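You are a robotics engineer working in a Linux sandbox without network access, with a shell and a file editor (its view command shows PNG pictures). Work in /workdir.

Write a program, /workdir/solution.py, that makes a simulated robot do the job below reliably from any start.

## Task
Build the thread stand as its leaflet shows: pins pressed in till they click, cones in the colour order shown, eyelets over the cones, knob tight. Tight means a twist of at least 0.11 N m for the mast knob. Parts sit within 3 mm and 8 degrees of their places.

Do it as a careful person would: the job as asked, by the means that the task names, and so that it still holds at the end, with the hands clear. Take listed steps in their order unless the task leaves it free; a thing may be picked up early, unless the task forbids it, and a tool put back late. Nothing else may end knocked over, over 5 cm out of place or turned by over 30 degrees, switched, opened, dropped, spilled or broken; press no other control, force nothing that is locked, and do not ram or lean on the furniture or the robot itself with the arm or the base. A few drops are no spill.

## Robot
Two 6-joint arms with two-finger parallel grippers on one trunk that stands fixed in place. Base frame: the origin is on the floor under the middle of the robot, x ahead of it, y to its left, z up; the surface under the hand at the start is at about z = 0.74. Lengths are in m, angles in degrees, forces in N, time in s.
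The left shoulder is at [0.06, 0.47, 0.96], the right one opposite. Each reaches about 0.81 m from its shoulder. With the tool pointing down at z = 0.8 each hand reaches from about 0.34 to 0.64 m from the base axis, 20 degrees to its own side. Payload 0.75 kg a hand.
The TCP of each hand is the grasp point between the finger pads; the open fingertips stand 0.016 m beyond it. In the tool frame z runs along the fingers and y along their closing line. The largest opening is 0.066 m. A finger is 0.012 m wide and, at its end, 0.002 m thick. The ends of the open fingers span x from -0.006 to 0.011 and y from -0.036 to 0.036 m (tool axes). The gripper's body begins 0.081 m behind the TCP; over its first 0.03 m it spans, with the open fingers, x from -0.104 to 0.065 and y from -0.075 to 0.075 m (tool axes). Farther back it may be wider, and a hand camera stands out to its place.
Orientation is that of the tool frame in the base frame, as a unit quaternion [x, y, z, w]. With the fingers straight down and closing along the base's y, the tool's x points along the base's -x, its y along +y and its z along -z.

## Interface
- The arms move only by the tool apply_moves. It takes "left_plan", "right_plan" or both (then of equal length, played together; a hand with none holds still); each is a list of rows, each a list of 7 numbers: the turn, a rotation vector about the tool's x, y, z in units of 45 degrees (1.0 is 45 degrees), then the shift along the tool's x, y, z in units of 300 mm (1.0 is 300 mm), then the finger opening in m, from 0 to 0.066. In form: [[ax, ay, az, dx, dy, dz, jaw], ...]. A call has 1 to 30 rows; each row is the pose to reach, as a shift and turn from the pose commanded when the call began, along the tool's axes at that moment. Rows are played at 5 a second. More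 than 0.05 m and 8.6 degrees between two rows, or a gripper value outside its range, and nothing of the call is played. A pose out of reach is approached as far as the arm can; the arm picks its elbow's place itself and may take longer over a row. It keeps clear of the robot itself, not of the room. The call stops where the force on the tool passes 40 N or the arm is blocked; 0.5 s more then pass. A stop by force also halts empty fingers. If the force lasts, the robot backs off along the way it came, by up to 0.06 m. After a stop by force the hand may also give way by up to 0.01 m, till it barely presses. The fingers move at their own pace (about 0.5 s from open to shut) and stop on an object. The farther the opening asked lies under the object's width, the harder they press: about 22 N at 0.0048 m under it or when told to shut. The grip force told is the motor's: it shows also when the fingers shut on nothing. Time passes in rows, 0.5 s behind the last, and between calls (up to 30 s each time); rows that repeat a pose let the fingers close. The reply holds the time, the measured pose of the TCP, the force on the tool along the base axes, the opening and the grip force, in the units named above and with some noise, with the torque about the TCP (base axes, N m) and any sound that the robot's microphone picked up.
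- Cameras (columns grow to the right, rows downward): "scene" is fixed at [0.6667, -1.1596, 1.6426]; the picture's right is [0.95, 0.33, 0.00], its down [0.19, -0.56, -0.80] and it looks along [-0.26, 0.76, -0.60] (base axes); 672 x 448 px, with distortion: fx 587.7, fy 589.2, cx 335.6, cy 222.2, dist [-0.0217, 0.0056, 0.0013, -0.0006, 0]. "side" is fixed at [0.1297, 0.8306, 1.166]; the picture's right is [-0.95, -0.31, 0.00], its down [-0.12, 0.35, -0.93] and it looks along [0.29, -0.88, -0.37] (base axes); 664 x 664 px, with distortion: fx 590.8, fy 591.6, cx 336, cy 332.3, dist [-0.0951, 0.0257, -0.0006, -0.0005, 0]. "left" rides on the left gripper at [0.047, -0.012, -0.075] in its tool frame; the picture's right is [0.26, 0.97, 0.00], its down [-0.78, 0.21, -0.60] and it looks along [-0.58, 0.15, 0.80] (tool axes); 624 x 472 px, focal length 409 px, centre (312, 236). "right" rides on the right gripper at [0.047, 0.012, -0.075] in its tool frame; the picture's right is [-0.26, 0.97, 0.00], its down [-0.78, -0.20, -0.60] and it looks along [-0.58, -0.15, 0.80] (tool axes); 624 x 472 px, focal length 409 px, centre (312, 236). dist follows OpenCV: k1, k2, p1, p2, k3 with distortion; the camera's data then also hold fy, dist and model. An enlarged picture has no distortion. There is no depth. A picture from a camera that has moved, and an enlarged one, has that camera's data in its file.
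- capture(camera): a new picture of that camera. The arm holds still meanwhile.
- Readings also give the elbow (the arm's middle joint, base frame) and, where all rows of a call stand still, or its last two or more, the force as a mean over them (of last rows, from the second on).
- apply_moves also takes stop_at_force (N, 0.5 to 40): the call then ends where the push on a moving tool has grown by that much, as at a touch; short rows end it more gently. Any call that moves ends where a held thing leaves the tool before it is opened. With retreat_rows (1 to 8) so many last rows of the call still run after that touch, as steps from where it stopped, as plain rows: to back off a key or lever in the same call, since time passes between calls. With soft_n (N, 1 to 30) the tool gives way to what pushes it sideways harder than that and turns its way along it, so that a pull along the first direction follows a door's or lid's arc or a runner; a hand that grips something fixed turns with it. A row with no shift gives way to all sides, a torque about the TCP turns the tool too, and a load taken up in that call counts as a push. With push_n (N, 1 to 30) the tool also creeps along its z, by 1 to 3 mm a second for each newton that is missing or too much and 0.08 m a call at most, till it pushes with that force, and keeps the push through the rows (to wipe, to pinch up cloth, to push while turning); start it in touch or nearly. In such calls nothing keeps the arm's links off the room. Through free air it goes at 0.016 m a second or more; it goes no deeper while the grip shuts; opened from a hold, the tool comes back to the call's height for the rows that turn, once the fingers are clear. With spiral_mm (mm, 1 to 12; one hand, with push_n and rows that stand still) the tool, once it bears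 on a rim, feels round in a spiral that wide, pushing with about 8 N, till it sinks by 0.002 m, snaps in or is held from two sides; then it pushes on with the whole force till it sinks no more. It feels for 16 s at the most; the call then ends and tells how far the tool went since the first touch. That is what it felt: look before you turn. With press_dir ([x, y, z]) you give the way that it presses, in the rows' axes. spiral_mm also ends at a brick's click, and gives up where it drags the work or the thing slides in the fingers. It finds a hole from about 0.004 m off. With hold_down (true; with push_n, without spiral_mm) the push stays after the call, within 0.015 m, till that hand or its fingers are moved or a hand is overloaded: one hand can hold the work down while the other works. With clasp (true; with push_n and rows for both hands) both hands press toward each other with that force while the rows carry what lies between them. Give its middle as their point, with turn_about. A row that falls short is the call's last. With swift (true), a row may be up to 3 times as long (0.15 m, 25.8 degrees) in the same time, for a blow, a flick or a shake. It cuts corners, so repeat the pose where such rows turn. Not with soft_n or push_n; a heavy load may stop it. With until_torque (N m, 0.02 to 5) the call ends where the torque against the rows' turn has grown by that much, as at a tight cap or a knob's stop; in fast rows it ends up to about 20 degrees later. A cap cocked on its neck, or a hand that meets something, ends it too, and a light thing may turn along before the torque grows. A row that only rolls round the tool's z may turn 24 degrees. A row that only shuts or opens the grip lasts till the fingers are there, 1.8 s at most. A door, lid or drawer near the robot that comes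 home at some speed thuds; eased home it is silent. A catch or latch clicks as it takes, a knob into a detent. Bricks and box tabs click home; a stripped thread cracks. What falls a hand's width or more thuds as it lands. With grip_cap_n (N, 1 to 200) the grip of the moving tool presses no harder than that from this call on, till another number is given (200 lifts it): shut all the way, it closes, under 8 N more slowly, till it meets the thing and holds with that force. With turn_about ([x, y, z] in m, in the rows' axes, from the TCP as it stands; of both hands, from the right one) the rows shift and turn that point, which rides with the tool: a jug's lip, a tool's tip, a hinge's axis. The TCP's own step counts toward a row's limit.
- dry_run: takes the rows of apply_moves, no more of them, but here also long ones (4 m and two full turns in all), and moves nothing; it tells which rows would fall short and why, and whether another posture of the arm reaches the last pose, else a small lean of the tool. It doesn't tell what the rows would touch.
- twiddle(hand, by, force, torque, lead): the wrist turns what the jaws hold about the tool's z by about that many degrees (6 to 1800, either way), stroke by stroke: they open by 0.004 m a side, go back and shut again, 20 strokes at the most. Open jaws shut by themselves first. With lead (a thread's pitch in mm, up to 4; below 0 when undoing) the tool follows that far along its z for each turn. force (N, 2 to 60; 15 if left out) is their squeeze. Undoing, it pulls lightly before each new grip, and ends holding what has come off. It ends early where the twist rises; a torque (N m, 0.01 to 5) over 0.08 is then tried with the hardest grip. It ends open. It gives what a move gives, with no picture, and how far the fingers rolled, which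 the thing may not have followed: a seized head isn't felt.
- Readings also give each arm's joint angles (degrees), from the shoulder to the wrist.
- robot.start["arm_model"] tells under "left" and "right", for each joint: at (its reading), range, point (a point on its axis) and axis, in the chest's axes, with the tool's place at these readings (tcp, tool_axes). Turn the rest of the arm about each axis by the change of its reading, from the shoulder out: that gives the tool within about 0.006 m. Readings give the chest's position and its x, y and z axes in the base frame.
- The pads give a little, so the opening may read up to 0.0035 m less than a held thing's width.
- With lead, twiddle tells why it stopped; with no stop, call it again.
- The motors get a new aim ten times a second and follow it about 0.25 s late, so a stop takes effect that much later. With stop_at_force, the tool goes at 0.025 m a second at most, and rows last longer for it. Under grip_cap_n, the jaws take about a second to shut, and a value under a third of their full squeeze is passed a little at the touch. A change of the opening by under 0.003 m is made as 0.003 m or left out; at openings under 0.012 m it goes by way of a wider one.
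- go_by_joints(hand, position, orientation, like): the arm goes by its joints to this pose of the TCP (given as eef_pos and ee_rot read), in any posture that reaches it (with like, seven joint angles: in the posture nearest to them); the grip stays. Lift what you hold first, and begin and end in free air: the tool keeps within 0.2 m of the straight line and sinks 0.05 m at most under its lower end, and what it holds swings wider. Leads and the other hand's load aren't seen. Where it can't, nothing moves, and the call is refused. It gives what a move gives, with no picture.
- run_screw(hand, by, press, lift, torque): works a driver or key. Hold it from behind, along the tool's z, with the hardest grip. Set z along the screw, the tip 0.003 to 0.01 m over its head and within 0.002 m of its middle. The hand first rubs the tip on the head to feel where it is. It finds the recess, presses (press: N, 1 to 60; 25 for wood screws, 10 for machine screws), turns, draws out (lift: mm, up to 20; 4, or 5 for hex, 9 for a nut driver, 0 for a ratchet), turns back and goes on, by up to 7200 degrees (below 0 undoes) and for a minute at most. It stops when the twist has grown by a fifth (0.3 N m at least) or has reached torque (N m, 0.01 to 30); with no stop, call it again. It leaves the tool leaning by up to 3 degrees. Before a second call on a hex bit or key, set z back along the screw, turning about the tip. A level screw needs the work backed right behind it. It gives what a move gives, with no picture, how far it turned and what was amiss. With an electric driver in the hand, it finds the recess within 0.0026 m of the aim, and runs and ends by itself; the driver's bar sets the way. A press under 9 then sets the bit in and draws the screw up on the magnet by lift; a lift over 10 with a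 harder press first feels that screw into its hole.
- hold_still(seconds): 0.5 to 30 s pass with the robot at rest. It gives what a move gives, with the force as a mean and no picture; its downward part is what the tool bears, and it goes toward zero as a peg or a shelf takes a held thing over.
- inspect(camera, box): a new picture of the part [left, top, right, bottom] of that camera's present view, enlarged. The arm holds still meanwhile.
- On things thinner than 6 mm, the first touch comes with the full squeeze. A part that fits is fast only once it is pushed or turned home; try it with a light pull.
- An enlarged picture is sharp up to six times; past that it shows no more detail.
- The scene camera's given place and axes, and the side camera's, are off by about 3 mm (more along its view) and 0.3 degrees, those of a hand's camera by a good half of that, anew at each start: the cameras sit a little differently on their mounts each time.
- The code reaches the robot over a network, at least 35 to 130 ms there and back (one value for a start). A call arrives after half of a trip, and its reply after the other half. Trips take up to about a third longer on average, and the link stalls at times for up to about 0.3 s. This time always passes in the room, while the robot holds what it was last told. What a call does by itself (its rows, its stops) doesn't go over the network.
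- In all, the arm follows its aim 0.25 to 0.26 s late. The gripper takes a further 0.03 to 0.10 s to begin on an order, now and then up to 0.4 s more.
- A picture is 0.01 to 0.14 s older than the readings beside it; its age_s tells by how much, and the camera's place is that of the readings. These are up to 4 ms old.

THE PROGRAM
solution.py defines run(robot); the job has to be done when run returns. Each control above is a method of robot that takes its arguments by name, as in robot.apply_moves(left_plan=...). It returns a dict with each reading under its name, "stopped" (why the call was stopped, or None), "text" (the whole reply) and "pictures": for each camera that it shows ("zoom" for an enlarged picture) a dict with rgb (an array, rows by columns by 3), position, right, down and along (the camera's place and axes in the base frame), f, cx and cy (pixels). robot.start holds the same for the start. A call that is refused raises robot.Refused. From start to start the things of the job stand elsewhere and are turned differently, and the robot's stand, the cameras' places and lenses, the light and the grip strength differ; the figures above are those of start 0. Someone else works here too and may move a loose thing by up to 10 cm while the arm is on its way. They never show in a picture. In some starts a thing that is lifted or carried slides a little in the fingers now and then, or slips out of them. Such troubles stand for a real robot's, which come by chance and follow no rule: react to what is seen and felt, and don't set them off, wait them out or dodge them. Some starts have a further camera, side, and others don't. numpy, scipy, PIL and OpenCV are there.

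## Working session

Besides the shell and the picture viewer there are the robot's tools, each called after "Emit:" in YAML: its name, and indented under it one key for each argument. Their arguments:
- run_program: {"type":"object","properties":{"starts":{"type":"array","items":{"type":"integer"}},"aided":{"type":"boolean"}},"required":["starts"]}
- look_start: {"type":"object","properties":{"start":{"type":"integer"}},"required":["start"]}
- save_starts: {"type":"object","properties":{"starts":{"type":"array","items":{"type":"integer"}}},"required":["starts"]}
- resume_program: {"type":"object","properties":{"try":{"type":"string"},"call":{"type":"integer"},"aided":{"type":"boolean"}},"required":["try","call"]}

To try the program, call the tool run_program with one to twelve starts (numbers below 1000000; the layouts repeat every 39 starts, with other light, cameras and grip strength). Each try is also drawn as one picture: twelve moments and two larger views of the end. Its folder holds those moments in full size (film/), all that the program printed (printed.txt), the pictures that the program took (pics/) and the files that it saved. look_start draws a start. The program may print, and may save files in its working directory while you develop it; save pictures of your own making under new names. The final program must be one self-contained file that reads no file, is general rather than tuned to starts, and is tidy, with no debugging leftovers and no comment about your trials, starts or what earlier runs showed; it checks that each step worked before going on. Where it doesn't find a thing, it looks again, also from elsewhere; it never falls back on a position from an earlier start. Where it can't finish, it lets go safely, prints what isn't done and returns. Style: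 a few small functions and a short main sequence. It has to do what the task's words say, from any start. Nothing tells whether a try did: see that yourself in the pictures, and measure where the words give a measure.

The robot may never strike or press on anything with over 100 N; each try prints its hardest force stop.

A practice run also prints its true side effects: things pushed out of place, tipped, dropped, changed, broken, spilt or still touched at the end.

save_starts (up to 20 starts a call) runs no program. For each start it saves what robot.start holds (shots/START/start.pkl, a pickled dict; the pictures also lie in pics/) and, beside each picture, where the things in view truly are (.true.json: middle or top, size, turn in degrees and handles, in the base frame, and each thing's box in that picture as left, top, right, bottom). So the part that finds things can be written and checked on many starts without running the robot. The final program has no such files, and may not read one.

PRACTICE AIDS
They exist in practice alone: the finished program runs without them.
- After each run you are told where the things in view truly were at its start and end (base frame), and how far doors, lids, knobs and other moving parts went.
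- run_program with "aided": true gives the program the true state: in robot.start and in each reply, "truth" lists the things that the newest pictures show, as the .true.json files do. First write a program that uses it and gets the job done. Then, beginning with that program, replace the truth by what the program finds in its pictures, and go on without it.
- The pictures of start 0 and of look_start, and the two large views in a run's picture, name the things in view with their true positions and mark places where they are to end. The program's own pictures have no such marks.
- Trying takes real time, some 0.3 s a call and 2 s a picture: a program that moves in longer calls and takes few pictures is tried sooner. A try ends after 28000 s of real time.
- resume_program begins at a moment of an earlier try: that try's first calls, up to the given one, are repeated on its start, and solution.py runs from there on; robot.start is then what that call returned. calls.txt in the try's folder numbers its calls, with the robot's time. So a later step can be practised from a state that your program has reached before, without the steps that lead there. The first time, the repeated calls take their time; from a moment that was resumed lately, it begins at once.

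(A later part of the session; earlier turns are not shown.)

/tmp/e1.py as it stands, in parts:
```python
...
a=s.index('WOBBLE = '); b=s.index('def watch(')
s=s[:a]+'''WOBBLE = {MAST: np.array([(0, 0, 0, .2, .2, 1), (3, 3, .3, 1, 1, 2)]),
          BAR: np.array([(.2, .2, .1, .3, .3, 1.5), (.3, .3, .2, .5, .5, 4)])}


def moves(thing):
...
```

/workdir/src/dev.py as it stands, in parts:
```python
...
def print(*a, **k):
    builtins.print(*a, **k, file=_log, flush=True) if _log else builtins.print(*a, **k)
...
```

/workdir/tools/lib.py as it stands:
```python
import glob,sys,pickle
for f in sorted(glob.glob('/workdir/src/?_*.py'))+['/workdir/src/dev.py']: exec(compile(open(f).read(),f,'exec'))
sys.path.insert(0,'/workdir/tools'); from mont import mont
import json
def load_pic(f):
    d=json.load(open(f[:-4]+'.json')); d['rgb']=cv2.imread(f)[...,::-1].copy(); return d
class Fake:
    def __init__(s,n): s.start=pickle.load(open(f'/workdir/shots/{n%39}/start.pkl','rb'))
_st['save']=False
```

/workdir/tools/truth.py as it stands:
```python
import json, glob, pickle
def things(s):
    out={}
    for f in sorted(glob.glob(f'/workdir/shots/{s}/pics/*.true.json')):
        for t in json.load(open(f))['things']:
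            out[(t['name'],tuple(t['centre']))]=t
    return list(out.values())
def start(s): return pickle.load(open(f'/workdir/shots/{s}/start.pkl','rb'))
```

```bash
cd /workdir; cat src/f_cell.py src/dev.py; ls exp; cat exp/common.py; cat exp/whole.py exp/r.py; cat build.py
```

```text
# -------------------------------------------------------------------- cell

class Cell:
    """The two arms and all that is known of the things before them."""

    def __init__(self, robot):
        self.robot, self.belief, self.things, self.random = robot, Belief(), [], np.random.default_rng(0)
        self.arms = left, right = Arm(self, 'left'), Arm(self, 'right')
        left.other, right.other = right, left
        self.base, self.rack = Thing(self, 'base', BASE), Thing(self, 'rack', RACK)
        self.leaflet, self.mast = Thing(self, 'leaflet', LEAFLET), Thing(self, 'mast', MAST)
        self.pins, self.pads, self.holders = ([Thing(self, name, shape) for _ in HOLES] for name, shape in
                                              [('pin', PIN), ('felt pad', PAD), ('cone holder', HOLDER)])
        self.cones = [Thing(self, f'{colour} cone', shape) for colour, shape in CONES.items()]
        self.bobbin, self.bar = Thing(self, 'bobbin', BOBBIN), Thing(self, 'guide bar', BAR)
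        self.knob = Thing(self, 'knob', KNOB)
        self.parts, self.rest = list(self.things), Thing(self, 'the rest', UNSEEN)
        self.loose = self.parts[3:]
        self.rest.suppose(shift(TABLE * Z), 0)
        self.caution = np.repeat([2 * MM, .5 * DEG], 3)

    def room(self, points, but):
        """How far these points lie from all other things that are known."""
        return np.min([thing.distance(points) for thing in self.parts if thing is not but], 0)

    def vacant(self, points, but):
        """The room that there is on the table under these points."""
        return self.room(points * (X + Y) + (TABLE + 5 * MM) * Z, but)


def is_itself(thing, views):
    """Whether a thing, as it is thought to lie, isn't mistaken for another of its form."""
    if thing in thing.cell.cones:
        core = (np.linspace(25, 85, 7)[:, None, None] * Z + around(4) * 8).reshape(1, -1, 3) * MM
        return norm((tones_on(views, thing, core)[0] - thing.shape.paint)[1:]) < .25
    if thing.shape in RODS and not thing.parent:
        core = carry(thing.pose(), np.outer(np.linspace(.2, 1.8, 9), thing.shape.middle * MM))
        return min(thing.cell.room(core, thing).min(), core[:, 2].min() - TABLE, thing.cell.leaflet.distance(core).mean() - .008) > 0
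    twins = [other for other in thing.cell.parts if other.shape is thing.shape and other is not thing]
    return all(twin.distance(thing.point(thing.shape.middle)) > 0 for twin in twins)


def adopt(thing, views, poses, sigmas, least=.5, parent=None):
    """Takes for a thing the pose that the pictures bear out best; tells whether any is good enough."""
    belief, outcomes = thing.belief, [(.15, thing.origin, thing.parent, thing.belief.x, thing.belief.cov)]
    for pose in poses:
        belief.x, belief.cov = outcomes[0][3].copy(), outcomes[0][4].copy()
        thing.suppose(pose, sigmas, parent)
        counts = np.array([view.count(thing) for view in views])
        order = np.argsort(-counts * thing.cell.random.uniform(.6, 1, len(views)))[:(counts > .4 * counts.max()).sum()]
        shares = np.array([measure(views[k], thing, least) for k in order])
        if is_itself(thing, views):
            outcomes.append(((np.maximum(shares, .25) - least).sum(), thing.origin, parent, belief.x, belief.cov))
    best = max(outcomes, key=lambda outcome: outcome[0])
    ADOPT(thing, outcomes)  # dev
    _, thing.origin, thing.parent, belief.x, belief.cov = best
    return best is not outcomes[0]


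def identify(thing, views, poses, sigmas, least=.5):
    """Adopts a pose for a loose thing; tries the bar, whose eyelets look alike, some eyelets farther along as well."""
    if (found := adopt(thing, views, poses, sigmas, least)) and thing.shape is BAR:
        steps = np.arange(-3, 4) * (ROW[0] - ROW[1]) * MM
        adopt(thing, views, thing.pose() @ shift(np.outer(steps, Y)), (2, 2, .2, .1, .1, 1), least)
    return found


def seek(things, views, middle, reach):
    """Finds like things that stand on the table within reach of a point."""
    cell, shape = things[0].cell, things[0].shape
    poses, slack = sightings(cell, views, shape, middle, reach)[1], 4 + 70 * shape.span * (not shape.round)
    for thing in things:
        poses = [pose for pose in poses if cell.vacant(pose[None, :3, 3], thing) > 5 * MM]
        tried = poses[:4] + [pose @ spin(2, np.pi) for pose in poses[:2] if not shape.round]
        identify(thing, views, tried, (slack, slack, .2, .05, .05, 5 * (not shape.round)))


def seek_block(thing, views, near, reach):
    """Finds the base or the rack within reach of a pose, facing the same way as that."""
    flip = shift(2 * thing.shape.bulk[0, 0] * X) @ spin(2, np.pi)
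    poses = sightings(thing.cell, views, thing.shape, near[:3, 3], reach)[1][:5]
    poses = [pose if pose[:3, 0] @ near[:3, 0] > 0 else pose @ flip for pose in poses]
    return adopt(thing, views, poses, (25, 25, .2, .02, .02, 4), .6)


# ------------------------------------------------------------------ survey

OUTLOOKS = [(.44, 60, -15, -50), (.5, 30, 5, 50), (.37, 60, -15, 25), (.3, 50, -15, 25), (.44, 30, -5, -50),
            (.22, 40, -15, -25), (.44, -20, -15, 50), (.3, -10, -5, 25), (.22, 0, -15, 0)]


def outlook(arm, reach, azimuth, tilt, turn):
    inward = -np.sign(arm.shoulder[1]) * DEG
    return pointing((shift(arm.shoulder) @ spin(2, azimuth * inward) @ [reach, 0, .11, 1])[:3],
                    (azimuth + turn) * inward, tilt * DEG)


def park(arm):
    tool = outlook(arm, *OUTLOOKS[-1])
    if norm(tool - arm.pose()) > .1:
        go(arm, tool)


def park_both(first):
    with suppress(Trouble):
        park(first)
    park(first.other)
    park(first)


def look_round(arm, variety):
    """Pictures from high over an arm's half of the table."""
    views = []
    for spot in OUTLOOKS:
        with suppress(Trouble):
            go(arm, outlook(arm, *(spot + variety * arm.cell.random.uniform(-1, 1, 4) * [.03, 8, 5, 25])))
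            views.append(arm.snap())
    return views


def find_leaflet(cell, views):
    poses = [cell.base.pose() @ shift([x, y, .005]) @ spin(1, 30 * DEG) for x in (.12, .16) for y in (-.09, -.03, .03, .09)]
    return adopt(cell.leaflet, views, poses, (15, 20, 1, .1, .3, 4))


def find_rods(cell, views):
    """Finds the mast at one end of the rack, and so the pins beside it."""
    ends = [cell.rack.pose() @ spin(2, turn) for turn in (0, np.pi)]
    if not adopt(cell.mast, views, [end @ shift([0, -.1, .004]) for end in ends], (1, 1, .3, .5, .5, 1.5), .35, cell.rack):
        return False
    end = min(ends, key=lambda end: (inv(end) @ cell.mast.pose())[1, 3])
    for k, pin in enumerate(cell.pins):
        pin.suppose(end @ shift([0, .1 - .05 * k, .004]), (.7, .7, .3, .7, .7, 0), cell.rack)
    for rod in cell.pins + [cell.mast]:
        rod.seat = Seat(cell.rack, 0 * Z, 29.5, turned=rod.local())
    return True


def recognise(cell, views, reach):
    """Looks in the pictures for all that is not yet known; gives the names of what is still missing."""
    if not (cell.base.known or seek_block(cell.base, views, shift(.47 * X), (.2, .25))):
        return ['base']
    if not cell.leaflet.known:
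        find_leaflet(cell, views)
    for kind in [cell.holders, [cell.bar], [cell.rack], *([cone] for cone in cell.cones), cell.pads, [cell.knob], [cell.bobbin]]:
        if unknown := [thing for thing in kind if not thing.known]:
            seek(unknown, views, cell.base.point((30, 0, 0)), reach)
    if cell.rack.known and not cell.mast.known:
        find_rods(cell, views)
    return [thing.name for thing in cell.things if not thing.known]


def refine(cell, views):
    """Measures all things once more, now without the caution that keeps an early misfit from misleading the belief."""
    cell.caution, flat = 0 * cell.caution, cell.pads + cell.holders + [cell.bar]
    for thing in flat + [cell.base, cell.rack, cell.leaflet, cell.knob, cell.bobbin, *cell.cones, cell.mast]:
        for view in sorted(views, key=lambda view: -view.count(thing))[:9]:
            measure(view, thing, .6)


def survey(cell):
    park(cell.arms[1])
    views = []
    for variety in (0, 1, 1):
        for arm in cell.arms:
            views += look_round(arm, variety)
            if not variety:
                calibrate(arm, [view for view in views if view.arm is arm])
        if not (missing := recognise(cell, views, (.3, .6)) and recognise(cell, views, (.36, .78))):
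            refine(cell, views)
            cell.rest.shape = SURROUNDINGS
            cell.rest.suppose(cell.base.pose(), 0)
            return views
        print('missing', missing)  # dev
    raise Trouble('not found: ' + ', '.join(missing))
# development hooks (never part of the final file)
import pickle, os, time
np.set_printoptions(precision=3, suppress=True, linewidth=170)
_st = dict(n=0, last=None, lag=[], save=True, verbose=True)
def TRACE(view, uv, met, w): _st['last'] = (view, uv, met, w)
def NOTE(thing, share, change, after, least):
    last, _st['last'] = _st['last'], None
    if last is None or change is None:
        if _st['verbose']: print('   fit', thing.name, 'not in view')
        return
    view, uv, met, w = last; _st['n'] += 1
    if _st['verbose']: print(f"   fit {_st['n']} {view.arm.side[0]} {thing.name} share {share:.2f} n {len(uv)} w {norm(w):.1f} d {(change[:3]/MM).round(1)} {(change[3:]/DEG).round(1)} sd {(np.sqrt(np.diag(after))/np.repeat([MM,DEG],3)).round(2)}", '' if share >= least else 'FAIL')
    if _st['save']:
        im = view.rgb[..., ::-1].copy()
        for p, m in zip(uv, met): cv2.circle(im, (int(p[0]*16), int(p[1]*16)), 14, (0, 255, 0) if m > .5 else (0, 0, 255), -1, cv2.LINE_AA, 4)
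        cv2.putText(im, f"{_st['n']} {thing.name} {share:.2f}", (4, 465), 0, .7, (0, 255, 255), 2)
        os.makedirs('fits', exist_ok=True); cv2.imwrite(f"fits/{_st['n']:03d}.jpg", im)
def LAG(arm, wanted, ways, ok): pass
def SHOW(arm, tag='', goal=None):
    r = arm.reply; T = arm.pose()
    print(f"{r['time_s']:.1f} {arm.side[0]} {tag} p {(T[:3,3]/MM).round(1)}", '' if goal is None else f"err {((T-goal)[:3,3]/MM).round(1)} {(untwist(T@inv(goal))[3:]/DEG).round(1)}", 'F', arm.force, 'M', r[arm.side+'_moment'], 'gap', arm.gap, r[arm.side+'_finger_force'], r['stopped'] or '', {k: v for k, v in r.items() if not k.startswith(('left', 'right', 'chest')) and k not in ('text', 'pictures', 'truth', 'time_s', 'stopped')} or '')
def TRUTH(reply, name): return [t for t in reply.get('truth', []) if name in t['name']]
def FIXED(robot, cam, P, half):
    pic = robot.start['pictures'][cam] if cam in robot.start.get('pictures', {}) else robot.capture(camera=cam)['pictures'][cam]
    Q = carry(inv(camera_pose(pic)), np.array([P], float))[0]; u, v = Q[:2]/Q[2]*pic['f']+[pic['cx'], pic['cy']]
    H, W = pic['rgb'].shape[:2]; k = half*pic['f']/Q[2]
    return robot.inspect(camera=cam, box=[float(x) for x in (max(0, u-k*W/H), max(0, v-k), min(W, u+k*W/H), min(H, v+k))])
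import builtins
_log = open('log.txt', 'w') if 'runs' in os.getcwd() else None
def print(*a, **k):
    builtins.print(*a, **k, file=_log, flush=True) if _log else builtins.print(*a, **k)
def SIGHT(kept):
    if _st['verbose']: print('   sightings', [np.round(k, 3).tolist() for k in kept[:7]])
def ADOPT(thing, outcomes):
    if _st.get('adopt', True): print('   adopt', thing.name, [(round(float(o[0]), 2), ((o[1][:2, 3] + o[3][thing.slots][:2]) / MM).round().astype(int).tolist()) for o in outcomes[1:]])
def PLAN(cost, thing, arm, grip, seat, goal):
    _st['plan'] = cost; g = None if grip is None else HANDLING[thing.shape].grips[grip]
    if _st.get('plans', True): print(f"PLAN {thing.name} at {(thing.point()/MM).round()} {arm.side} cost {cost:.1f}", '' if g is None else f"tilt {np.arctan2(-g[2,0],-g[2,2])/DEG:.0f} off {g[1,3]/MM:.0f}", 'goal' if seat is goal else 'relay', (seat.local[:3,3]/MM).round())
def WATCH(arm, merit, d): print(f'   watch {arm.side} merit {merit:.2f} az {heading(d)/DEG:.0f} el {np.arcsin(unit(d)[2])/DEG:.0f} dist {norm(d):.2f}')
def WHERE(thing, seat):
    slots = np.union1d(thing.ancestry(), seat.parent.ancestry()); T, _, S = thing.belief.predict(lambda x: inv(seat.parent.pose(x) @ seat.local) @ thing.pose(x), slots)
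    R = T[:3, :3]; print('   where', thing.name, (T[:3, 3]/MM).round(1), 'lean', (T[:2, 2]/DEG).round(1), 'yaw', round(heading(T[:3, 0])/DEG, 1), 'sd', (np.sqrt(np.diag(R@S[:3, :3]@R.T))/MM).round(2), 'own', (thing.belief.x[thing.slots]/np.repeat([MM, DEG], 3)).round(1))
def SEE(cell, tag, P):
    if _st.get('see'):
        cam = 'side' if 'side' in _st.get('cams', ()) else 'scene'; r = FIXED(cell.robot, cam, P, .07); _st['n'] += 1
        im = r['pictures']['zoom']['rgb'][..., ::-1].copy(); cv2.putText(im, f"{_st['n']} {tag}", (4, 25), 0, .8, (0, 255, 255), 2); os.makedirs('see', exist_ok=True); cv2.imwrite(f"see/{_st['n']:03d}.jpg", im)
def MISHAP(arm, thing):
    SHOW(arm, 'MISHAP ' + thing.name); print('   believed', (thing.point()/MM).round(), 'text:', arm.reply['text'][:300].replace('\n', ' '))
    r = arm.robot.capture(camera='scene'); print('   truth', [(t['name'], t.get('centre'), t.get('size'), t.get('yaw')) for t in r.get('truth', []) if thing.name.split()[-1] in t['name']])
    _st['n'] += 1; os.makedirs('see', exist_ok=True); cv2.imwrite(f"see/{_st['n']:04d}_mishap.jpg", r['pictures']['scene']['rgb'][..., ::-1])
    if 'save_state' in globals(): save_state(arm.cell, f"mishap{_st['n']}")
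def LOCATE(thing, shares, share, counts):
    _st.setdefault('located', []).append((thing.name, share, counts.sum()))
    if _st.get('locate', True): print('   locate', thing.name, np.round(shares, 2), counts.round(), 'own', (thing.belief.x[thing.slots]/np.repeat([MM, DEG], 3)).round(1))
def LOOK(arms, thing, point, half):
    if _st.get('record') and 'dump' in globals():
        os.makedirs('looks', exist_ok=True); dump(thing.cell, f"looks/{_st['calls']}", (thing.cell, arms, thing, point, half)); print('   LOOK', _st['calls'], thing.name)
def CRASH(t):
    if type(t).__name__ == 'Done': raise t
    if not isinstance(t, Trouble):
        import traceback; print('Trying CRASH', traceback.format_exc())
common.py
e1.py
e10.py
e11.py
e12.py
e13.py
e14.py
e15.py
e16.py
e2.py
e3.py
e4.py
e5.py
e6.py
e7.py
e8.py
e9.py
full.py
r.py
short.py
whole.py
whole2.py
class Counting:
    def __init__(s,robot,n=0): s._r=robot; _st['calls']=n
    def __getattr__(s,k):
        v=getattr(s._r,k)
        if not callable(v) or k=='Refused': return v
        def f(**kw): _st['calls']+=1; return v(**kw)
        return f
class _P(pickle.Pickler):
    def persistent_id(s,o):
        if isinstance(o,type) and o.__name__ in('Cell','Arm','Thing','Belief','View','Shape','Seat'): return ('class',o.__name__)
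        if o is s.robot: return ('robot',)
        if isinstance(o,Shape):
            for k,v in list(globals().items())+list(CONES.items()):
                if v is o: return ('shape',k)
class _U(pickle.Unpickler):
    def persistent_load(s,p): return s.robot if p[0]=='robot' else CONES[p[1]] if p[1] in CONES else globals()[p[1]]
def save_state(c,name):
    with open(name+'.state','wb') as f: p=_P(f); p.robot=c.robot; p.dump((c,_st.get('calls')))
    print('STATE',name,'call',_st.get('calls'))
def dump(c,name,what):
    with open(name,'wb') as f: p=_P(f); p.robot=c.robot; p.dump(what)
def load_state(robot,path,take=True):
    u=_U(open('/workdir/runs/'+path+'.state','rb')); u.robot=robot=Counting(robot); c,_st['calls']=u.load()
    for t in c.things: t.__dict__.setdefault('seat',None); t.__dict__.setdefault('ends_unknown',False)
    for a in c.arms: a.__dict__.setdefault('mishaps',0); a.__dict__.setdefault('took_at',None)
    c.__dict__.setdefault('caution',np.zeros(6))
    if take:
        for a in c.arms: a.take(robot.start)
    return c
def gaze0(arm, P, dist, az, tilt, px=(0,-.3)):
    T = pointing(0*Z, az*DEG, tilt*DEG); C = T@arm.mount()
    return shift(np.array(P)-carry(C, unit(np.array([[*px,1.]]))*dist)[0])@T
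def radial(arm,P): return heading(np.array(P)-arm.shoulder)/DEG
def zoom0(arm, P, half):
    Q = carry(inv(arm.pose()@arm.mount()), np.array([P]))[0]; u,v = Q[:2]/Q[2]*408.7+[312,236]; k=min(max(half*408.7/Q[2],40),235)
    u=np.clip(u,k*1.32,624-k*1.32); v=np.clip(v,k,472-k)
    return arm.snap([max(0,u-k*1.32),max(0,v-k),min(624,u+k*1.32),min(472,v+k)])
_run,_install,_survey,_Cell,_tighten,_steps=run,install,survey,Cell,tighten,steps
def go_on(robot,state=None,last=None,**st):
    """Runs the real main; with a state, from after that state's step on."""
    global install,survey,Cell,tighten,read_colours,steps
    st={**dict(save=True,verbose=True,see=False,adopt=True,record=True),**st}
    class Done(Exception): pass
    def survey(c):
        _st.update(save=False,verbose=False,adopt=False); views=_survey(c); _st.update(st); return views
    def steps(c):
        if not state: c.step=0; save_state(c,'s0')
        for things,seat in _steps(c):
            on=[t for t in things if t.placed and t.parent is seat.parent and norm((t.local()-seat.local)[:3,3])<.01]
            if not on and not all(t.placed for t in things): yield things,seat
    def install(things,seat):
        c=things[0].cell; c.step+=1; print('STEP',c.step,things[0].name,f'cpu {time.process_time():.0f} wall {time.time()-t0:.0f}')
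        try: _install(things,seat)
        except Trouble as t:
            print('Trying FAILED STEP',t)
            raise
        save_state(c,f's{c.step}')
        if c.step==last: raise Done
    def tighten(knob):
        print('STEP tighten',f'cpu {time.process_time():.0f} wall {time.time()-t0:.0f}'); _tighten(knob); print('STEP end',f'cpu {time.process_time():.0f} wall {time.time()-t0:.0f}')
    t0=time.time(); _st['cams']=list(robot.start.get('pictures',{}))
    if state:
        c=load_state(robot,state); _st.update(st); Cell=lambda robot:c; survey=read_colours=lambda *a:None
    else: robot=Counting(robot)
    try: _run(robot)
    except Done: pass
def run(robot): go_on(robot,save=False)
def run(robot):
    robot=Counting(robot,90); u=_U(open('/workdir/runs/046_start28/looks/90','rb')); u.robot=robot; c,arms,thing,point,half=u.load(); arm=arms[0]
    for a in c.arms: a.take(robot.start)
    ways=HANDLING[PIN]; hold=inv(thing.pose())@arm.pose()@shift(.05*Z)
    holds=ways.turns@ways.grips[0]; hold=holds[norm(holds-hold,axis=(1,2)).argmin()]
    look(arms,thing,point,half); tool=thing.pose()@hold
    arm.settle(shift(.012*Z)@tool,(1.5*MM,5*MM),legs=[(arm.line(shift(.017*Z)@tool),.5)])
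    lower(arm,shift(-.5*MM*Z)@tool,1.5*MM); arm.grip(0,grip_cap_n=200); SHOW(arm,'gripped')
    draw_out(arm,thing,ways.grips[0]); print(TRUTH(robot.capture(camera='scene'),'pin'))
import sys, glob
final = sys.argv[1] == 'final'
text = ''.join(open(f).read() for f in sorted(glob.glob('/workdir/src/?_*.py')))
if final:
    text = ''.join(l for l in text.splitlines(True) if not l.rstrip().endswith('# dev'))
else:
    text += '\n\n' + open('/workdir/src/dev.py').read()
    for f in sys.argv[1:]:
        if f != 'dev': text += '\n\n' + open(f).read()
open('/workdir/solution.py', 'w').write(text)
compile(text, 'solution.py', 'exec'); print(len(text.splitlines()), 'lines')
```

```bash
cd /workdir; cp -r src src_bak5; ls runs; grep -n "STEP\|Trying" runs/056_start138/log.txt | tail -20; echo; awk '/STEP 8|STEP 7|STEP 6|STEP 5/{p=1} p' runs/056_start138/log.txt | grep -v "fit \|locate\|LOOK" | cut -c1-170 | grep -n "gripped\|PLAN\|settle" | head -40
```

```text
003_start4
004_start4
005_start4
006_start4
007_start4
008_start4
009_start4
010_start4
011_start1
011_start2
011_start3
011_start5
012_start2
012_start3
013_start4
014_start4
015_start4
016_start0
016_start1
016_start11
016_start12
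016_start20
016_start22
016_start23
016_start3
016_start37
016_start5
017_start2
017_start23
017_start3
017_start4
017_start6
017_start7
017_start8
017_start9
018_start4
019_start4
020_start4
021_start4
022_start4
023_start4
024_start4
025_start4
026_start4
027_start4
028_start4
029_start4
030_start4
031_start4
032_start4
033_start4
034_start4
035_start4
036_start4
037_start0
037_start19
037_start2
037_start23
037_start28
037_start3
037_start34
037_start7
038_start0
039_start0
040_start0
041_start0
042_start0
043_start1
043_start11
043_start14
043_start16
043_start20
043_start23
043_start28
043_start36
043_start38
043_start5
043_start8
043_start9
044_start20
045_start0
045_start11
045_start12
045_start2
045_start20
045_start27
045_start34
045_start36
045_start38
045_start5
045_start6
045_start9
046_start1
046_start11
046_start14
046_start16
046_start20
046_start23
046_start28
046_start36
046_start38
046_start5
046_start8
046_start9
047_start0
048_start38
049_start28
050_start0
050_start12
050_start19
050_start27
050_start3
050_start30
050_start37
050_start7
051_start0
051_start12
051_start19
051_start27
051_start3
051_start30
051_start37
051_start7
052_start41
052_start45
052_start49
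052_start52
052_start54
052_start56
052_start57
052_start60
052_start61
052_start63
052_start64
052_start65
054_start41
054_start52
054_start66
054_start67
054_start68
054_start69
054_start70
054_start71
054_start72
054_start73
054_start74
054_start75
055_start78
055_start79
055_start81
055_start82
055_start83
055_start86
055_start87
055_start89
055_start90
055_start92
055_start94
055_start97
056_start101
056_start106
056_start115
056_start116
056_start123
056_start124
056_start127
056_start132
056_start134
056_start135
056_start137
056_start138
3:STEP 1 pin cpu 78 wall 507
196:STEP 2 pin cpu 94 wall 648
360:STEP 3 pin cpu 106 wall 750
507:STEP 4 pin cpu 117 wall 829
723:STEP 5 felt pad cpu 132 wall 923
1200:Trying again: the left hand does not get to its place.
1489:Trying again: the felt pad is not where it was thought to be.
2975:Trying FAILED STEP the felt pad is lost

2:PLAN felt pad at [ 264. -104.  740.] left cost 0.5 tilt 24 off 0 goal [ 0.  0. 18.]
3:377.2 l settle p [ 261.7 -104.9  774. ] err [-2.8 -2.3  1.9] [-0.4 -0.1 -0.1] F [-0.7 -1.5  1.8] M [0.07, 0.03, 0.06] gap 0.066 0.1  
4:379.0 l settle p [ 264.6 -102.4  772.5] err [0.1 0.2 0.4] [-0.1 -0.2  0.1] F [-0.2 -0.8  2.2] M [0.1, 0.05, 0.01] gap 0.066 0.0  
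7:382.4 l gripped p [ 264.8 -102.3  759.9]  F [ 1.7  -3.84 -1.1 ] M [-0.04, -0.04, -0.03] gap 0.0516 2.9  
10:397.6 l settle p [439.1  81.  869.9] err [ 1.   0.2 -1.6] [-0.1  0.3 -0.1] F [ 0.6 -0.3  1.5] M [0.07, 0.03, 0.03] gap 0.0462 4.6  
17:413.9 l settle p [439.2  78.7 868.6] err [-0.1 -0.3  1. ] [-0.  -0.1  0.1] F [ 0.3 -1.7  1.8] M [0.05, 0.08, 0.05] gap 0.0462 4.6  
24:431.8 l settle p [442.   75.5 866. ] err [ 0.3 -0.2 -0.1] [-0.1  0.   0.1] F [ 0.7 -2.6  2.7] M [0.01, 0.07, 0.05] gap 0.0462 4.7  
29:452.5 l settle p [437.5  85.2 865.2] err [-5.2 12.5  3.4] [-0.2 -0.2  0.8] F [1.2 0.9 3.6] M [-0.58, -0.09, -0.04] gap 0.0462 4.7  
30:454.3 l settle p [439.3  84.5 869.8] err [-3.5 11.8  8.1] [-0.6 -1.   1. ] F [-1.5  3.6 12.7] M [-1.53, -0.45, 0.13] gap 0.0462 5.1  
31:456.3 l settle p [436.4  84.8 856.2] err [-6.4 12.1 -5.6] [0.2 0.2 0.3] F [1.4 1.9 6.9] M [-1.05, -0.21, 0.12] gap 0.0461 3.9  
32:458.1 l settle p [436.   84.9 857.5] err [-6.8 12.3 -4.2] [0.3 0.3 0.6] F [1.  3.8 6.9] M [-1.47, -0.32, 0.24] gap 0.0462 4.4  
76:PLAN felt pad at [424.  81. 891.] left cost 0.1  goal [ 0.  0. 18.]
79:608.4 l settle p [440.6  73.6 859.2] err [-1.5 -2.2 -1.6] [-0.  -0.2 -0.5] F [ 1.6 -0.9  2.7] M [0.06, 0.01, 0.05] gap 0.0462 4.2  
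80:610.2 l settle p [441.9  76.3 861.1] err [-0.2  0.4  0.3] [ 0.1  0.2 -0.1] F [ 0.  -1.7  1.3] M [0.07, 0.06, 0.02] gap 0.0462 4.6  
```

```bash
cd /workdir; awk '/STEP.*knob/{p=1} p' runs/056_start127/log.txt | grep -v "fit " | cut -c1-190 | head -70; for r in runs/056_*; do echo -n "$r: "; grep -A40 "PLAN felt pad" $r/log.txt | grep "gripped" | sed 's/.*gap \([0-9.]*\).*/\1/' | tr '\n' ' '; echo; done; cat exp/whole2.py; cat tools/replay.py
```

```text
STEP 20 knob cpu 390 wall 3379
PLAN knob at [391. -29. 741.] right cost 0.6 tilt 41 off 0 goal [  0.   0. 218.]
   LOOK 916 knob
   locate base [0.64 0.65] [33. 45.] own [-27.1 -80.2  -0.3   0.   -0.1  -5.4]
   locate base [0.66 0.68] [33. 45.] own [-27.1 -80.2  -0.3   0.   -0.1  -5.4]
   locate base [0.65 0.63] [33. 45.] own [-27.  -79.5  -0.3   0.   -0.1  -5.6]
   locate base [0.65 0.63] [33. 45.] own [-27.  -79.5  -0.3   0.   -0.1  -5.6]
   locate knob [0.77 0.72] [68. 68.] own [-4.5 -1.1  0.6  0.   0.1  0.6]
1507.8 r settle p [382.4 -27.5 775.7] err [-2.4  0.4  1.6] [ 0.2  0.  -0.1] F [-1.5 -5.8  3.1] M [-0.08, 0.05, -0.01] gap 0.0416 0.1  
1509.4 r settle p [385.5 -28.8 771.7] err [ 0.8 -0.9 -2.3] [-0.2  0.3  0.2] F [-2.4 -6.8  2.1] M [-0.07, 0.03, 0.01] gap 0.0416 0.1  
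1510.6 r lower -0.5 p [385.5 -28.3 761.1] err [ 0.8 -0.4 -0.5] [-0.2  0.2  0.3] F [-2.4 -6.1  3.3] M [-0.1, 0.01, -0.03] gap 0.0416 0.0  
1512.5 r gripped p [385.9 -26.4 760.8]  F [-1.59 -4.62  2.2 ] M [0.0, 0.05, -0.04] gap 0.0235 12.3  
   watch left merit 1.76 az 101 el 13 dist 0.20
   LOOK 925 knob
   locate mast [0.74 0.79 0.56 0.77 0.46 0.81 0.44 0.7 ] [ 39. 289.  39. 150.  39. 219.  39. 151.] own [-0.2 -0.3  0.   0.2  0.3  4.7]
   locate knob [0.74 0.   0.71 0.47] [53. 47. 53. 48.] own [ 0.8  0.5  1.6 -2.1 -4.9  1.8]
   locate knob [0.52 0.82 0.52 0.75] [53. 47. 53. 48.] own [ 0.6  0.3  0.1 -0.   1.7 -0. ]
   locate knob [0.83 0.   0.77 0.  ] [53. 47. 53. 48.] own [ 1.2  0.1  1.9 -3.2 -5.5  2.6]
   locate knob [0.   0.78 0.52 0.72] [53. 47. 53. 48.] own [ 0.6  0.4  0.2 -0.3  1.6  0.2]
   where knob [ 1.3 -0.7 18. ] lean [1.3 0.8] yaw 37.0 sd [0.16 0.18 0.18] own [ 0.6  0.3  0.1 -0.   1.7 -0. ]
1529.8 r settle p [538.3 -20.5 991.1] err [-1.8  0.3 -1.5] [-0.2  0.   0.2] F [1.9 0.2 2.1] M [-0.08, 0.09, 0.05] gap 0.0235 12.0  
1531.6 r settle p [540.3 -22.1 992.1] err [ 0.1 -1.3 -0.5] [ 0.1 -0.1 -0. ] F [ 0.9 -0.4  1.7] M [-0.08, 0.05, 0.05] gap 0.0235 12.7  
1533.4 r settle p [541.1 -19.1 992.8] err [0.9 1.7 0.3] [-0.1  0.1 -0. ] F [ 1.8 -0.3  2.1] M [-0.09, 0.11, 0.06] gap 0.0235 12.7  
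1535.1 r settle p [541.3 -21.  988.9] err [ 1.1 -0.2 -3.7] [-0.4  0.2 -0. ] F [3.7 0.8 2.3] M [-0.1, 0.07, 0.03] gap 0.0235 12.9  
1536.3 r lower 4.0 p [541.1 -20.4 988.6] err [0.9 0.4 4. ] [ 0.2 -0.2 -0. ] F [7.7 7.5 2. ] M [-0.11, -0.01, 0.06] gap 0.0235 12.8  
1537.3 r lower 3.6 p [542.  -20.  988.2] err [1.8 0.8 3.6] [ 0.6 -0.7 -0.2] F [5.1 4.3 7.8] M [-0.04, 0.06, 0.02] gap 0.0235 12.1  
1538.3 r lower 3.5 p [540.6 -20.1 988.1] err [0.5 0.7 3.5] [ 0.5 -0.6  0.1] F [3.7 4.5 9. ] M [0.06, -0.06, -0.03] gap 0.0235 12.4  
   LOOK 936 knob
   locate mast [0.55 0.84 0.69 0.76 0.55 0.75 0.62 0.6 ] [ 30. 221.  37. 177.  30. 160.  33. 169.] own [-0.2 -0.3  0.  -0.4  0.3  5. ]
   locate mast [0.61 0.86 0.72 0.7  0.65 0.78 0.64 0.61] [ 30. 221.  37. 177.  30. 160.  33. 169.] own [-0.2 -0.3  0.  -0.6  0.2  4.9]
   locate knob [0.43 0.82 0.   0.72] [52. 50. 52. 50.] own [-2.3  0.8  0.5  0.   1.7 -0.1]
   locate knob [0.4  0.8  0.52 0.77] [52. 50. 52. 50.] own [-1.9  0.8 -0.7  0.   1.4  0.1]
   locate knob [0.67 0.   0.65 0.  ] [52. 50. 52. 50.] own [-0.9  0.   1.1 -4.5 -7.2  3.1]
   locate knob [0.49 0.82 0.51 0.77] [52. 50. 52. 50.] own [-1.9  0.8 -0.6 -0.1  1.5  0.2]
   where knob [ 1.  -0.4  7.3] lean [-0.8 -1.4] yaw 35.9 sd [0.16 0.17 0.18] own [-1.9  0.8 -0.7  0.   1.4  0.1]
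   LOOK 941 knob
   locate mast [0.   0.44 0.   0.   0.   0.   0.   0.  ] [ 39. 261.  43. 183.  39. 195.  39. 151.] own [-0.2 -0.3  0.  -0.7  0.3  4.9]
   locate mast [0.   0.43 0.   0.   0.   0.43 0.   0.45] [ 39. 261.  43. 183.  39. 195.  39. 151.] own [-0.2 -0.3  0.  -0.6  0.3  4.9]
   locate mast [0.49 0.   0.   0.41 0.   0.   0.   0.69] [ 39. 261.  43. 183.  39. 195.  39. 151.] own [-5.4  0.2 -0.4 -0.3 -2.8  0.8]
   locate mast [0.   0.   0.   0.48 0.   0.42 0.   0.46] [ 39. 261.  43. 183.  39. 195.  39. 151.] own [-5.5 -4.5 -0.4 -0.6  2.   3.9]
   locate knob [0.69 0.   0.68 0.  ] [49. 48. 49. 47.] own [-1.1  0.7  1.3 -3.8 -6.6  2. ]
   locate knob [0.45 0.76 0.53 0.65] [49. 48. 49. 47.] own [-2.1  0.3 -0.5  0.5  1.7  0. ]
   locate knob [0.75 0.   0.58 0.  ] [49. 48. 49. 47.] own [-1.2  0.7  1.3 -4.4 -6.6  2.9]
   locate knob [0.49 0.73 0.6  0.74] [49. 48. 49. 47.] own [-2.1  0.2 -0.5  0.5  1.7  0.1]
   where knob [-2.7 -0.9 14.9] lean [0.1 0.7] yaw 36.0 sd [0.3  0.38 0.19] own [-2.1  0.3 -0.5  0.5  1.7  0. ]
1554.4 r settle p [ 543.4  -18.5 1000.1] err [3.6 0.6 9.8] [ 1.1 -1.3 -0.2] F [-1.1 -1.2  6.5] M [0.09, -0.11, -0.01] gap 0.0235 12.8  
1556.2 r settle p [ 540.   -18.  1000.1] err [0.2 1.1 9.8] [ 0.4 -0.7  0.2] F [3.5 1.  9.4] M [-0.1, 0.01, 0.04] gap 0.0235 12.7  
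1557.5 r lower 17.2 p [541.  -17.5 999.5] err [ 1.3  1.5 17.2] [ 1.2 -1.2 -0.2] F [ 0.8  1.8 10.4] M [0.06, -0.17, 0.04] gap 0.0235 12.6  
1558.9 r lower 16.1 p [538.6 -18.4 998.4] err [-1.2  0.6 16.1] [ 0.9 -0.8  0.2] F [ 2.1  1.9 11.7] M [0.06, -0.15, -0.06] gap 0.0237 12.9  
1560.3 r lower 15.8 p [539.9 -18.  998.1] err [ 0.1  1.1 15.8] [ 0.8 -0.7  0. ] F [-3.5 -4.8 10.2] M [-0.01, -0.14, 0.06] gap 0.0235 12.9  
   LOOK 950 knob
   locate mast [0. 0. 0. 0. 0. 0. 0. 0.] [ 40. 278.  40. 158.  40. 219.  40. 144.] own [-0.2 -0.3  0.  -0.6  0.3  5. ]
   locate mast [0. 0. 0. 0. 0. 0. 0. 0.] [ 40. 278.  40. 158.  40. 219.  40. 144.] own [-0.2 -0.3  0.  -0.6  0.3  5. ]
   locate mast [0.47 0.   0.48 0.   0.   0.54 0.41 0.  ] [ 40. 278.  40. 158.  40. 219.  40. 144.] own [-2.6 -5.7  0.1  1.5 -2.2  4.2]
   locate mast [0.   0.   0.   0.   0.   0.42 0.   0.  ] [ 40. 278.  40. 158.  40. 219.  40. 144.] own [ 7.7  9.3  0.8 -1.5 -0.4  4.3]
Trying again: the mast has moved.
1560.3 r MISHAP knob p [539.9 -18.  998.1]  F [-3.5 -4.8 10.2] M [-0.01, -0.14, 0.06] gap 0.0235 12.9  
   believed [545. -13. 979.] text: time_s: 1560.3 left_eef_pos: [0.5512, 0.096, 1.0197] left_ee_rot: [0.488, 0.713, -0.323, 0.386] left_contact_force: [-1.3, 1.5, 1.0] left_moment: [0.01, -0
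   truth []
STATE mishap3155 call 955
1568.9 r ease 41.6 p [ 536.9  -19.9 1001.5] err [ -3.   -1.9 -41.6] [-0.9  1.2  0.2] F [-2.3 -1.9 -5.1] M [0.06, -0.1, -0.01] gap 0.0235 12.3  
1570.0 r ease 34.8 p [ 538.1  -18.9 1008.3] err [ -1.8  -1.  -34.8] [-0.3  0.9 -0.2] F [-1.   0.8 -3.1] M [-0.11, 0.09, -0.04] gap 0.0235 13.3  
1571.2 r ease 29.0 p [ 537.3  -19.6 1014.1] err [ -2.6  -1.6 -29. ] [-0.7  1.1  0.1] F [-4.6 -2.2 -4.5] M [0.08, -0.08, -0.05] gap 0.0235 13.4  
1572.4 r ease 24.7 p [ 536.7  -19.9 1018.4] err [ -3.2  -1.9 -24.7] [-0.9  1.2  0.1] F [-1.4 -1.2 -3.4] M [-0.1, 0.05, 0.03] gap 0.0235 12.3  
1573.6 r ease 14.5 p [ 538.5  -19.1 1028.6] err [ -1.4  -1.2 -14.5] [-0.3  0.6 -0.2] F [-6.2 -6.1 -3.4] M [0.03, -0.06, 0.02] gap 0.0235 12.5  
1575.0 r ease 14.9 p [ 538.1  -19.1 1028.3] err [ -1.8  -1.1 -14.9] [-1.2  1.6 -0. ] F [-4.9 -4.4 -2.5] M [-0.07, 0.09, 0.03] gap 0.0235 12.1  
1579.0 r ease 19.4 p [ 537.4  -17.4 1023.7] err [ -2.5   0.6 -19.4] [-0.7  1.2  0.1] F [-7.7 -8.  -4.2] M [0.03, -0.11, 0.0] gap 0.0235 12.3  
1583.1 r ease 17.9 p [ 539.1  -18.3 1025.2] err [ -0.8  -0.3 -17.9] [-0.2  0.4 -0.1] F [7.  5.9 0.6] M [-0.14, 0.01, 0.04] gap 0.0235 12.7  
1588.5 r ease 13.2 p [ 538.   -19.2 1029.9] err [ -1.8  -1.2 -13.2] [0.1 0.4 0.3] F [-0.8 -0.8 -2.6] M [-0.1, 0.04, 0.08] gap 0.0235 12.6  
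1589.9 r ease 13.8 p [ 538.3  -18.4 1029.3] err [ -1.6  -0.4 -13.8] [-1.2  1.7  0.1] F [-7.5 -7.8 -5. ] M [0.05, -0.08, 0.02] gap 0.0235 12.3  
runs/056_start101: 0.0522 0.0547 0.0529 0.0536 0.0547 
runs/056_start106: 0.0536 0.0497 0.0504 0.0508 0.0522 
runs/056_start115: 0.0526 0.0521 0.0506 0.0521 0.054 
runs/056_start116: 0.0493 0.0504 0.0497 0.0514 0.0514 
runs/056_start123: 0.0526 0.0519 0.0535 
runs/056_start124: 0.0504 0.0515 
runs/056_start127: 0.0543 0.0536 0.052 0.0511 
runs/056_start132: 0.0499 0.0516 0.0521 0.053 0.0499 
runs/056_start134: 0.0508 0.0522 0.0518 0.0525 0.0504 
runs/056_start135: 0.051 0.0522 0.0485 0.0525 
runs/056_start137: 0.0517 0.0521 0.0503 0.0494 0.0519 
runs/056_start138: 0.0516 
_wind,_screw=wind,screw_down
_start=int(os.getcwd().split('start')[-1]) if 'runs' in os.getcwd() else 0
def wind(*a,**k):
    _st['winds']=_st.get('winds',0)+1
    if _start==124 and _st['winds']==10: raise Trouble('(injected by the test harness)')
    return _wind(*a,**k)
def screw_down(*a):
    _screw(*a)
    if _start==137 and not _st.get('inj'): _st['inj']=1; raise Trouble('(injected by the test harness)')
def run(robot): go_on(robot,save=False)
exec(open('/workdir/tools/off.py').read())
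class Replay(Fake):
    def __init__(s,run,call): Fake.__init__(s,int(run.split('start')[1])); s.files,s.n=pic_files(run),call
    def next(s,k): s.n+=1; return {'pictures':{k:load_pic(s.files[s.n])}}
    def capture(s,camera): return s.next(camera)
    def inspect(s,camera,box): return s.next('zoom')
def load_look(run,call):
    u=_U(open(f'/workdir/runs/{run}/looks/{call}','rb')); u.robot=Replay(run,call); r=u.load(); r[0].__dict__.setdefault('caution',np.zeros(6)); return r
def looks_of(run,name):
    return [int(l.split()[1]) for l in open(f'/workdir/runs/{run}/log.txt') if l.startswith('   LOOK') and name in l]
def replay(run,call):
    c,arms,thing,point,half=load_look(run,call)
    try: look(arms,thing,point,half)
    except Trouble as t: print('TROUBLE',t)
    return c,arms,thing
```

```bash
cd /workdir; cat > /tmp/piv.py <<'E'
import re,glob,collections
mx=collections.defaultdict(list)
for f in sorted(glob.glob('runs/05[456]_*/log.txt')):
    cur=None
    for l in open(f):
        if l.startswith('PLAN'):
            cur=[f.split('/')[1],0.]; name=l.split(' at ')[0][5:]; name='cone' if name.endswith(' cone') else name; mx[name].append(cur)
        m=re.match(r'   where .* own \[(.*)\]',l)
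        if m and cur:
            v=[float(x) for x in m.group(1).split()]; cur[1]=max(cur[1],abs(v[4]))
for k,v in mx.items():
    print(k,len(v),sorted([(round(b),a[2:]) for a,b in v],reverse=True)[:9])
E
python /tmp/piv.py; grep -h "locate mast" runs/056_*/log.txt | wc -l; cat tools/off.py | head -40
```

```text
bobbin 46 [(29, '6_start137'), (28, '6_start137'), (27, '5_start90'), (20, '5_start90'), (13, '4_start72'), (12, '6_start132'), (12, '4_start74'), (12, '4_start69'), (11, '5_start83')]
pin 159 [(9, '6_start127'), (8, '6_start106'), (7, '6_start106'), (7, '4_start73'), (6, '6_start138'), (6, '5_start82'), (5, '4_start73'), (5, '4_start66'), (4, '6_start135')]
felt pad 173 [(46, '6_start138'), (45, '4_start41'), (41, '6_start138'), (28, '5_start79'), (27, '6_start137'), (16, '4_start72'), (15, '5_start83'), (14, '4_start73'), (14, '4_start69')]
cone holder 172 [(79, '4_start73'), (45, '4_start73'), (21, '4_start73'), (17, '4_start73'), (11, '4_start73'), (5, '5_start83'), (4, '5_start90'), (4, '4_start69'), (3, '6_start137')]
mast 46 [(32, '6_start132'), (23, '6_start127'), (18, '4_start73'), (8, '4_start74'), (7, '5_start92'), (6, '4_start71'), (6, '4_start67'), (5, '6_start101'), (5, '5_start90')]
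cone 152 [(1, '6_start137'), (1, '6_start137'), (1, '6_start135'), (1, '6_start135'), (1, '6_start135'), (1, '6_start134'), (1, '6_start132'), (1, '6_start127'), (1, '6_start116')]
guide bar 45 [(7, '5_start97'), (6, '4_start67'), (1, '6_start137'), (1, '6_start135'), (1, '6_start116'), (1, '6_start116'), (1, '6_start101'), (1, '5_start90'), (1, '5_start89')]
knob 50 [(24, '4_start73'), (9, '6_start124'), (9, '5_start83'), (9, '4_start70'), (8, '5_start81'), (5, '6_start106'), (5, '4_start72'), (4, '6_start137'), (4, '6_start137')]
278
exec(open('/workdir/tools/lib.py').read())
from truth import things as true_things
def offline(run):
    n=int(run.split('start')[-1]); c=Cell(Fake(n)); side={a.side:a for a in c.arms}; c.views=[]
    for f in sorted(glob.glob(f'/workdir/runs/{run}/pics/*.png')):
        h=f.split('_')[-1][:-4]
        if h in side and '/000_' not in f and len(c.views)<18: c.views.append(View(side[h],load_pic(f)))
    for v in c.views: v.other_hand=(np.zeros((1,3)),np.zeros(1))
    c.more=c.views[18:]; c.views=c.views[:18]
    for a in c.arms: calibrate(a,[v for v in c.views if v.arm is a])
    [v.mask_fingers() for v in c.more]
    c.truth=true_things(n%39); return c
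RUNS=[f'016_start{n}' for n in (0,1,3,5,11,12,20,22,23,37)]
zone=lambda p:(p[:,0]>.15)&(p[:,0]<.82)&(abs(p[:,1])<.66)
def paint_of(views,t):
    pts=probes(t.shape,np.eye(4),np.random.default_rng(0)); out=[]
    for v in views:
        uv=v.pixels(carry(inv(v.camera())@t.pose(),pts)); ok=v.sample(v.clear,uv)>0
        if ok[:24].sum()>12 and ok[24:45].sum()>12:
            f=v.tones(uv); out.append(np.median(f[:24][ok[:24]],0)-np.median(f[24:45][ok[24:45]],0))
    return np.array(out)
def restore(run):
    c=offline(run); o,c.belief.x,c.belief.cov=pickle.load(open(f'/tmp/{run}.c','rb'))
    for t,(p,k) in zip(c.things,o): t.origin,t.parent=p,(None if k is None else c.things[k])
    c.rest.shape=SURROUNDINGS; c.rest.suppose(c.base.pose(),0)
    return c
def overlay(v,things):
    im=v.rgb[...,::-1].copy()
    for t in things:
        for p in v.edges(t,inv(v.camera())@t.pose())[1]: cv2.circle(im,(int(p[0]*16),int(p[1]*16)),10,(0,255,255),-1,cv2.LINE_AA,4)
    return im
def errors(c):
    A,B,N=[],[],[]
    for t in c.truth:
        if t['name'] in('mast','spool pin'): continue
        p=min(((k.point((-28.9,0,0)) if k is c.bar else k.point())[:2] for k in c.things if t['name'].split()[-1]==k.name.split()[-1]),key=lambda p:norm(p-t['centre'][:2])); A.append(p); B.append(t['centre'][:2]); N.append(t['name'].split()[-1][:3])
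    A,B=np.array(A)@[1,1j],np.array(B)@[1,1j]; ok=abs(A-B)<.05; a,b=A-A[ok].mean(),B-B[ok].mean(); r=(b*a.conj())[ok].sum(); r/=abs(r)
    return ' '.join(f'{n}{e:.1f}' for n,e in zip(N,abs(a*r-b)/MM))+f' | turn {np.angle(r)/DEG:.2f}'
RUNS17=[f'017_start{n}' for n in (2,3,4,6,7,8,9,23)]
def store(c,run): pickle.dump(([(t.origin,t.parent and c.things.index(t.parent)) for t in c.things],c.belief.x,c.belief.cov),open(f'/tmp/{run}.c','wb'))
```

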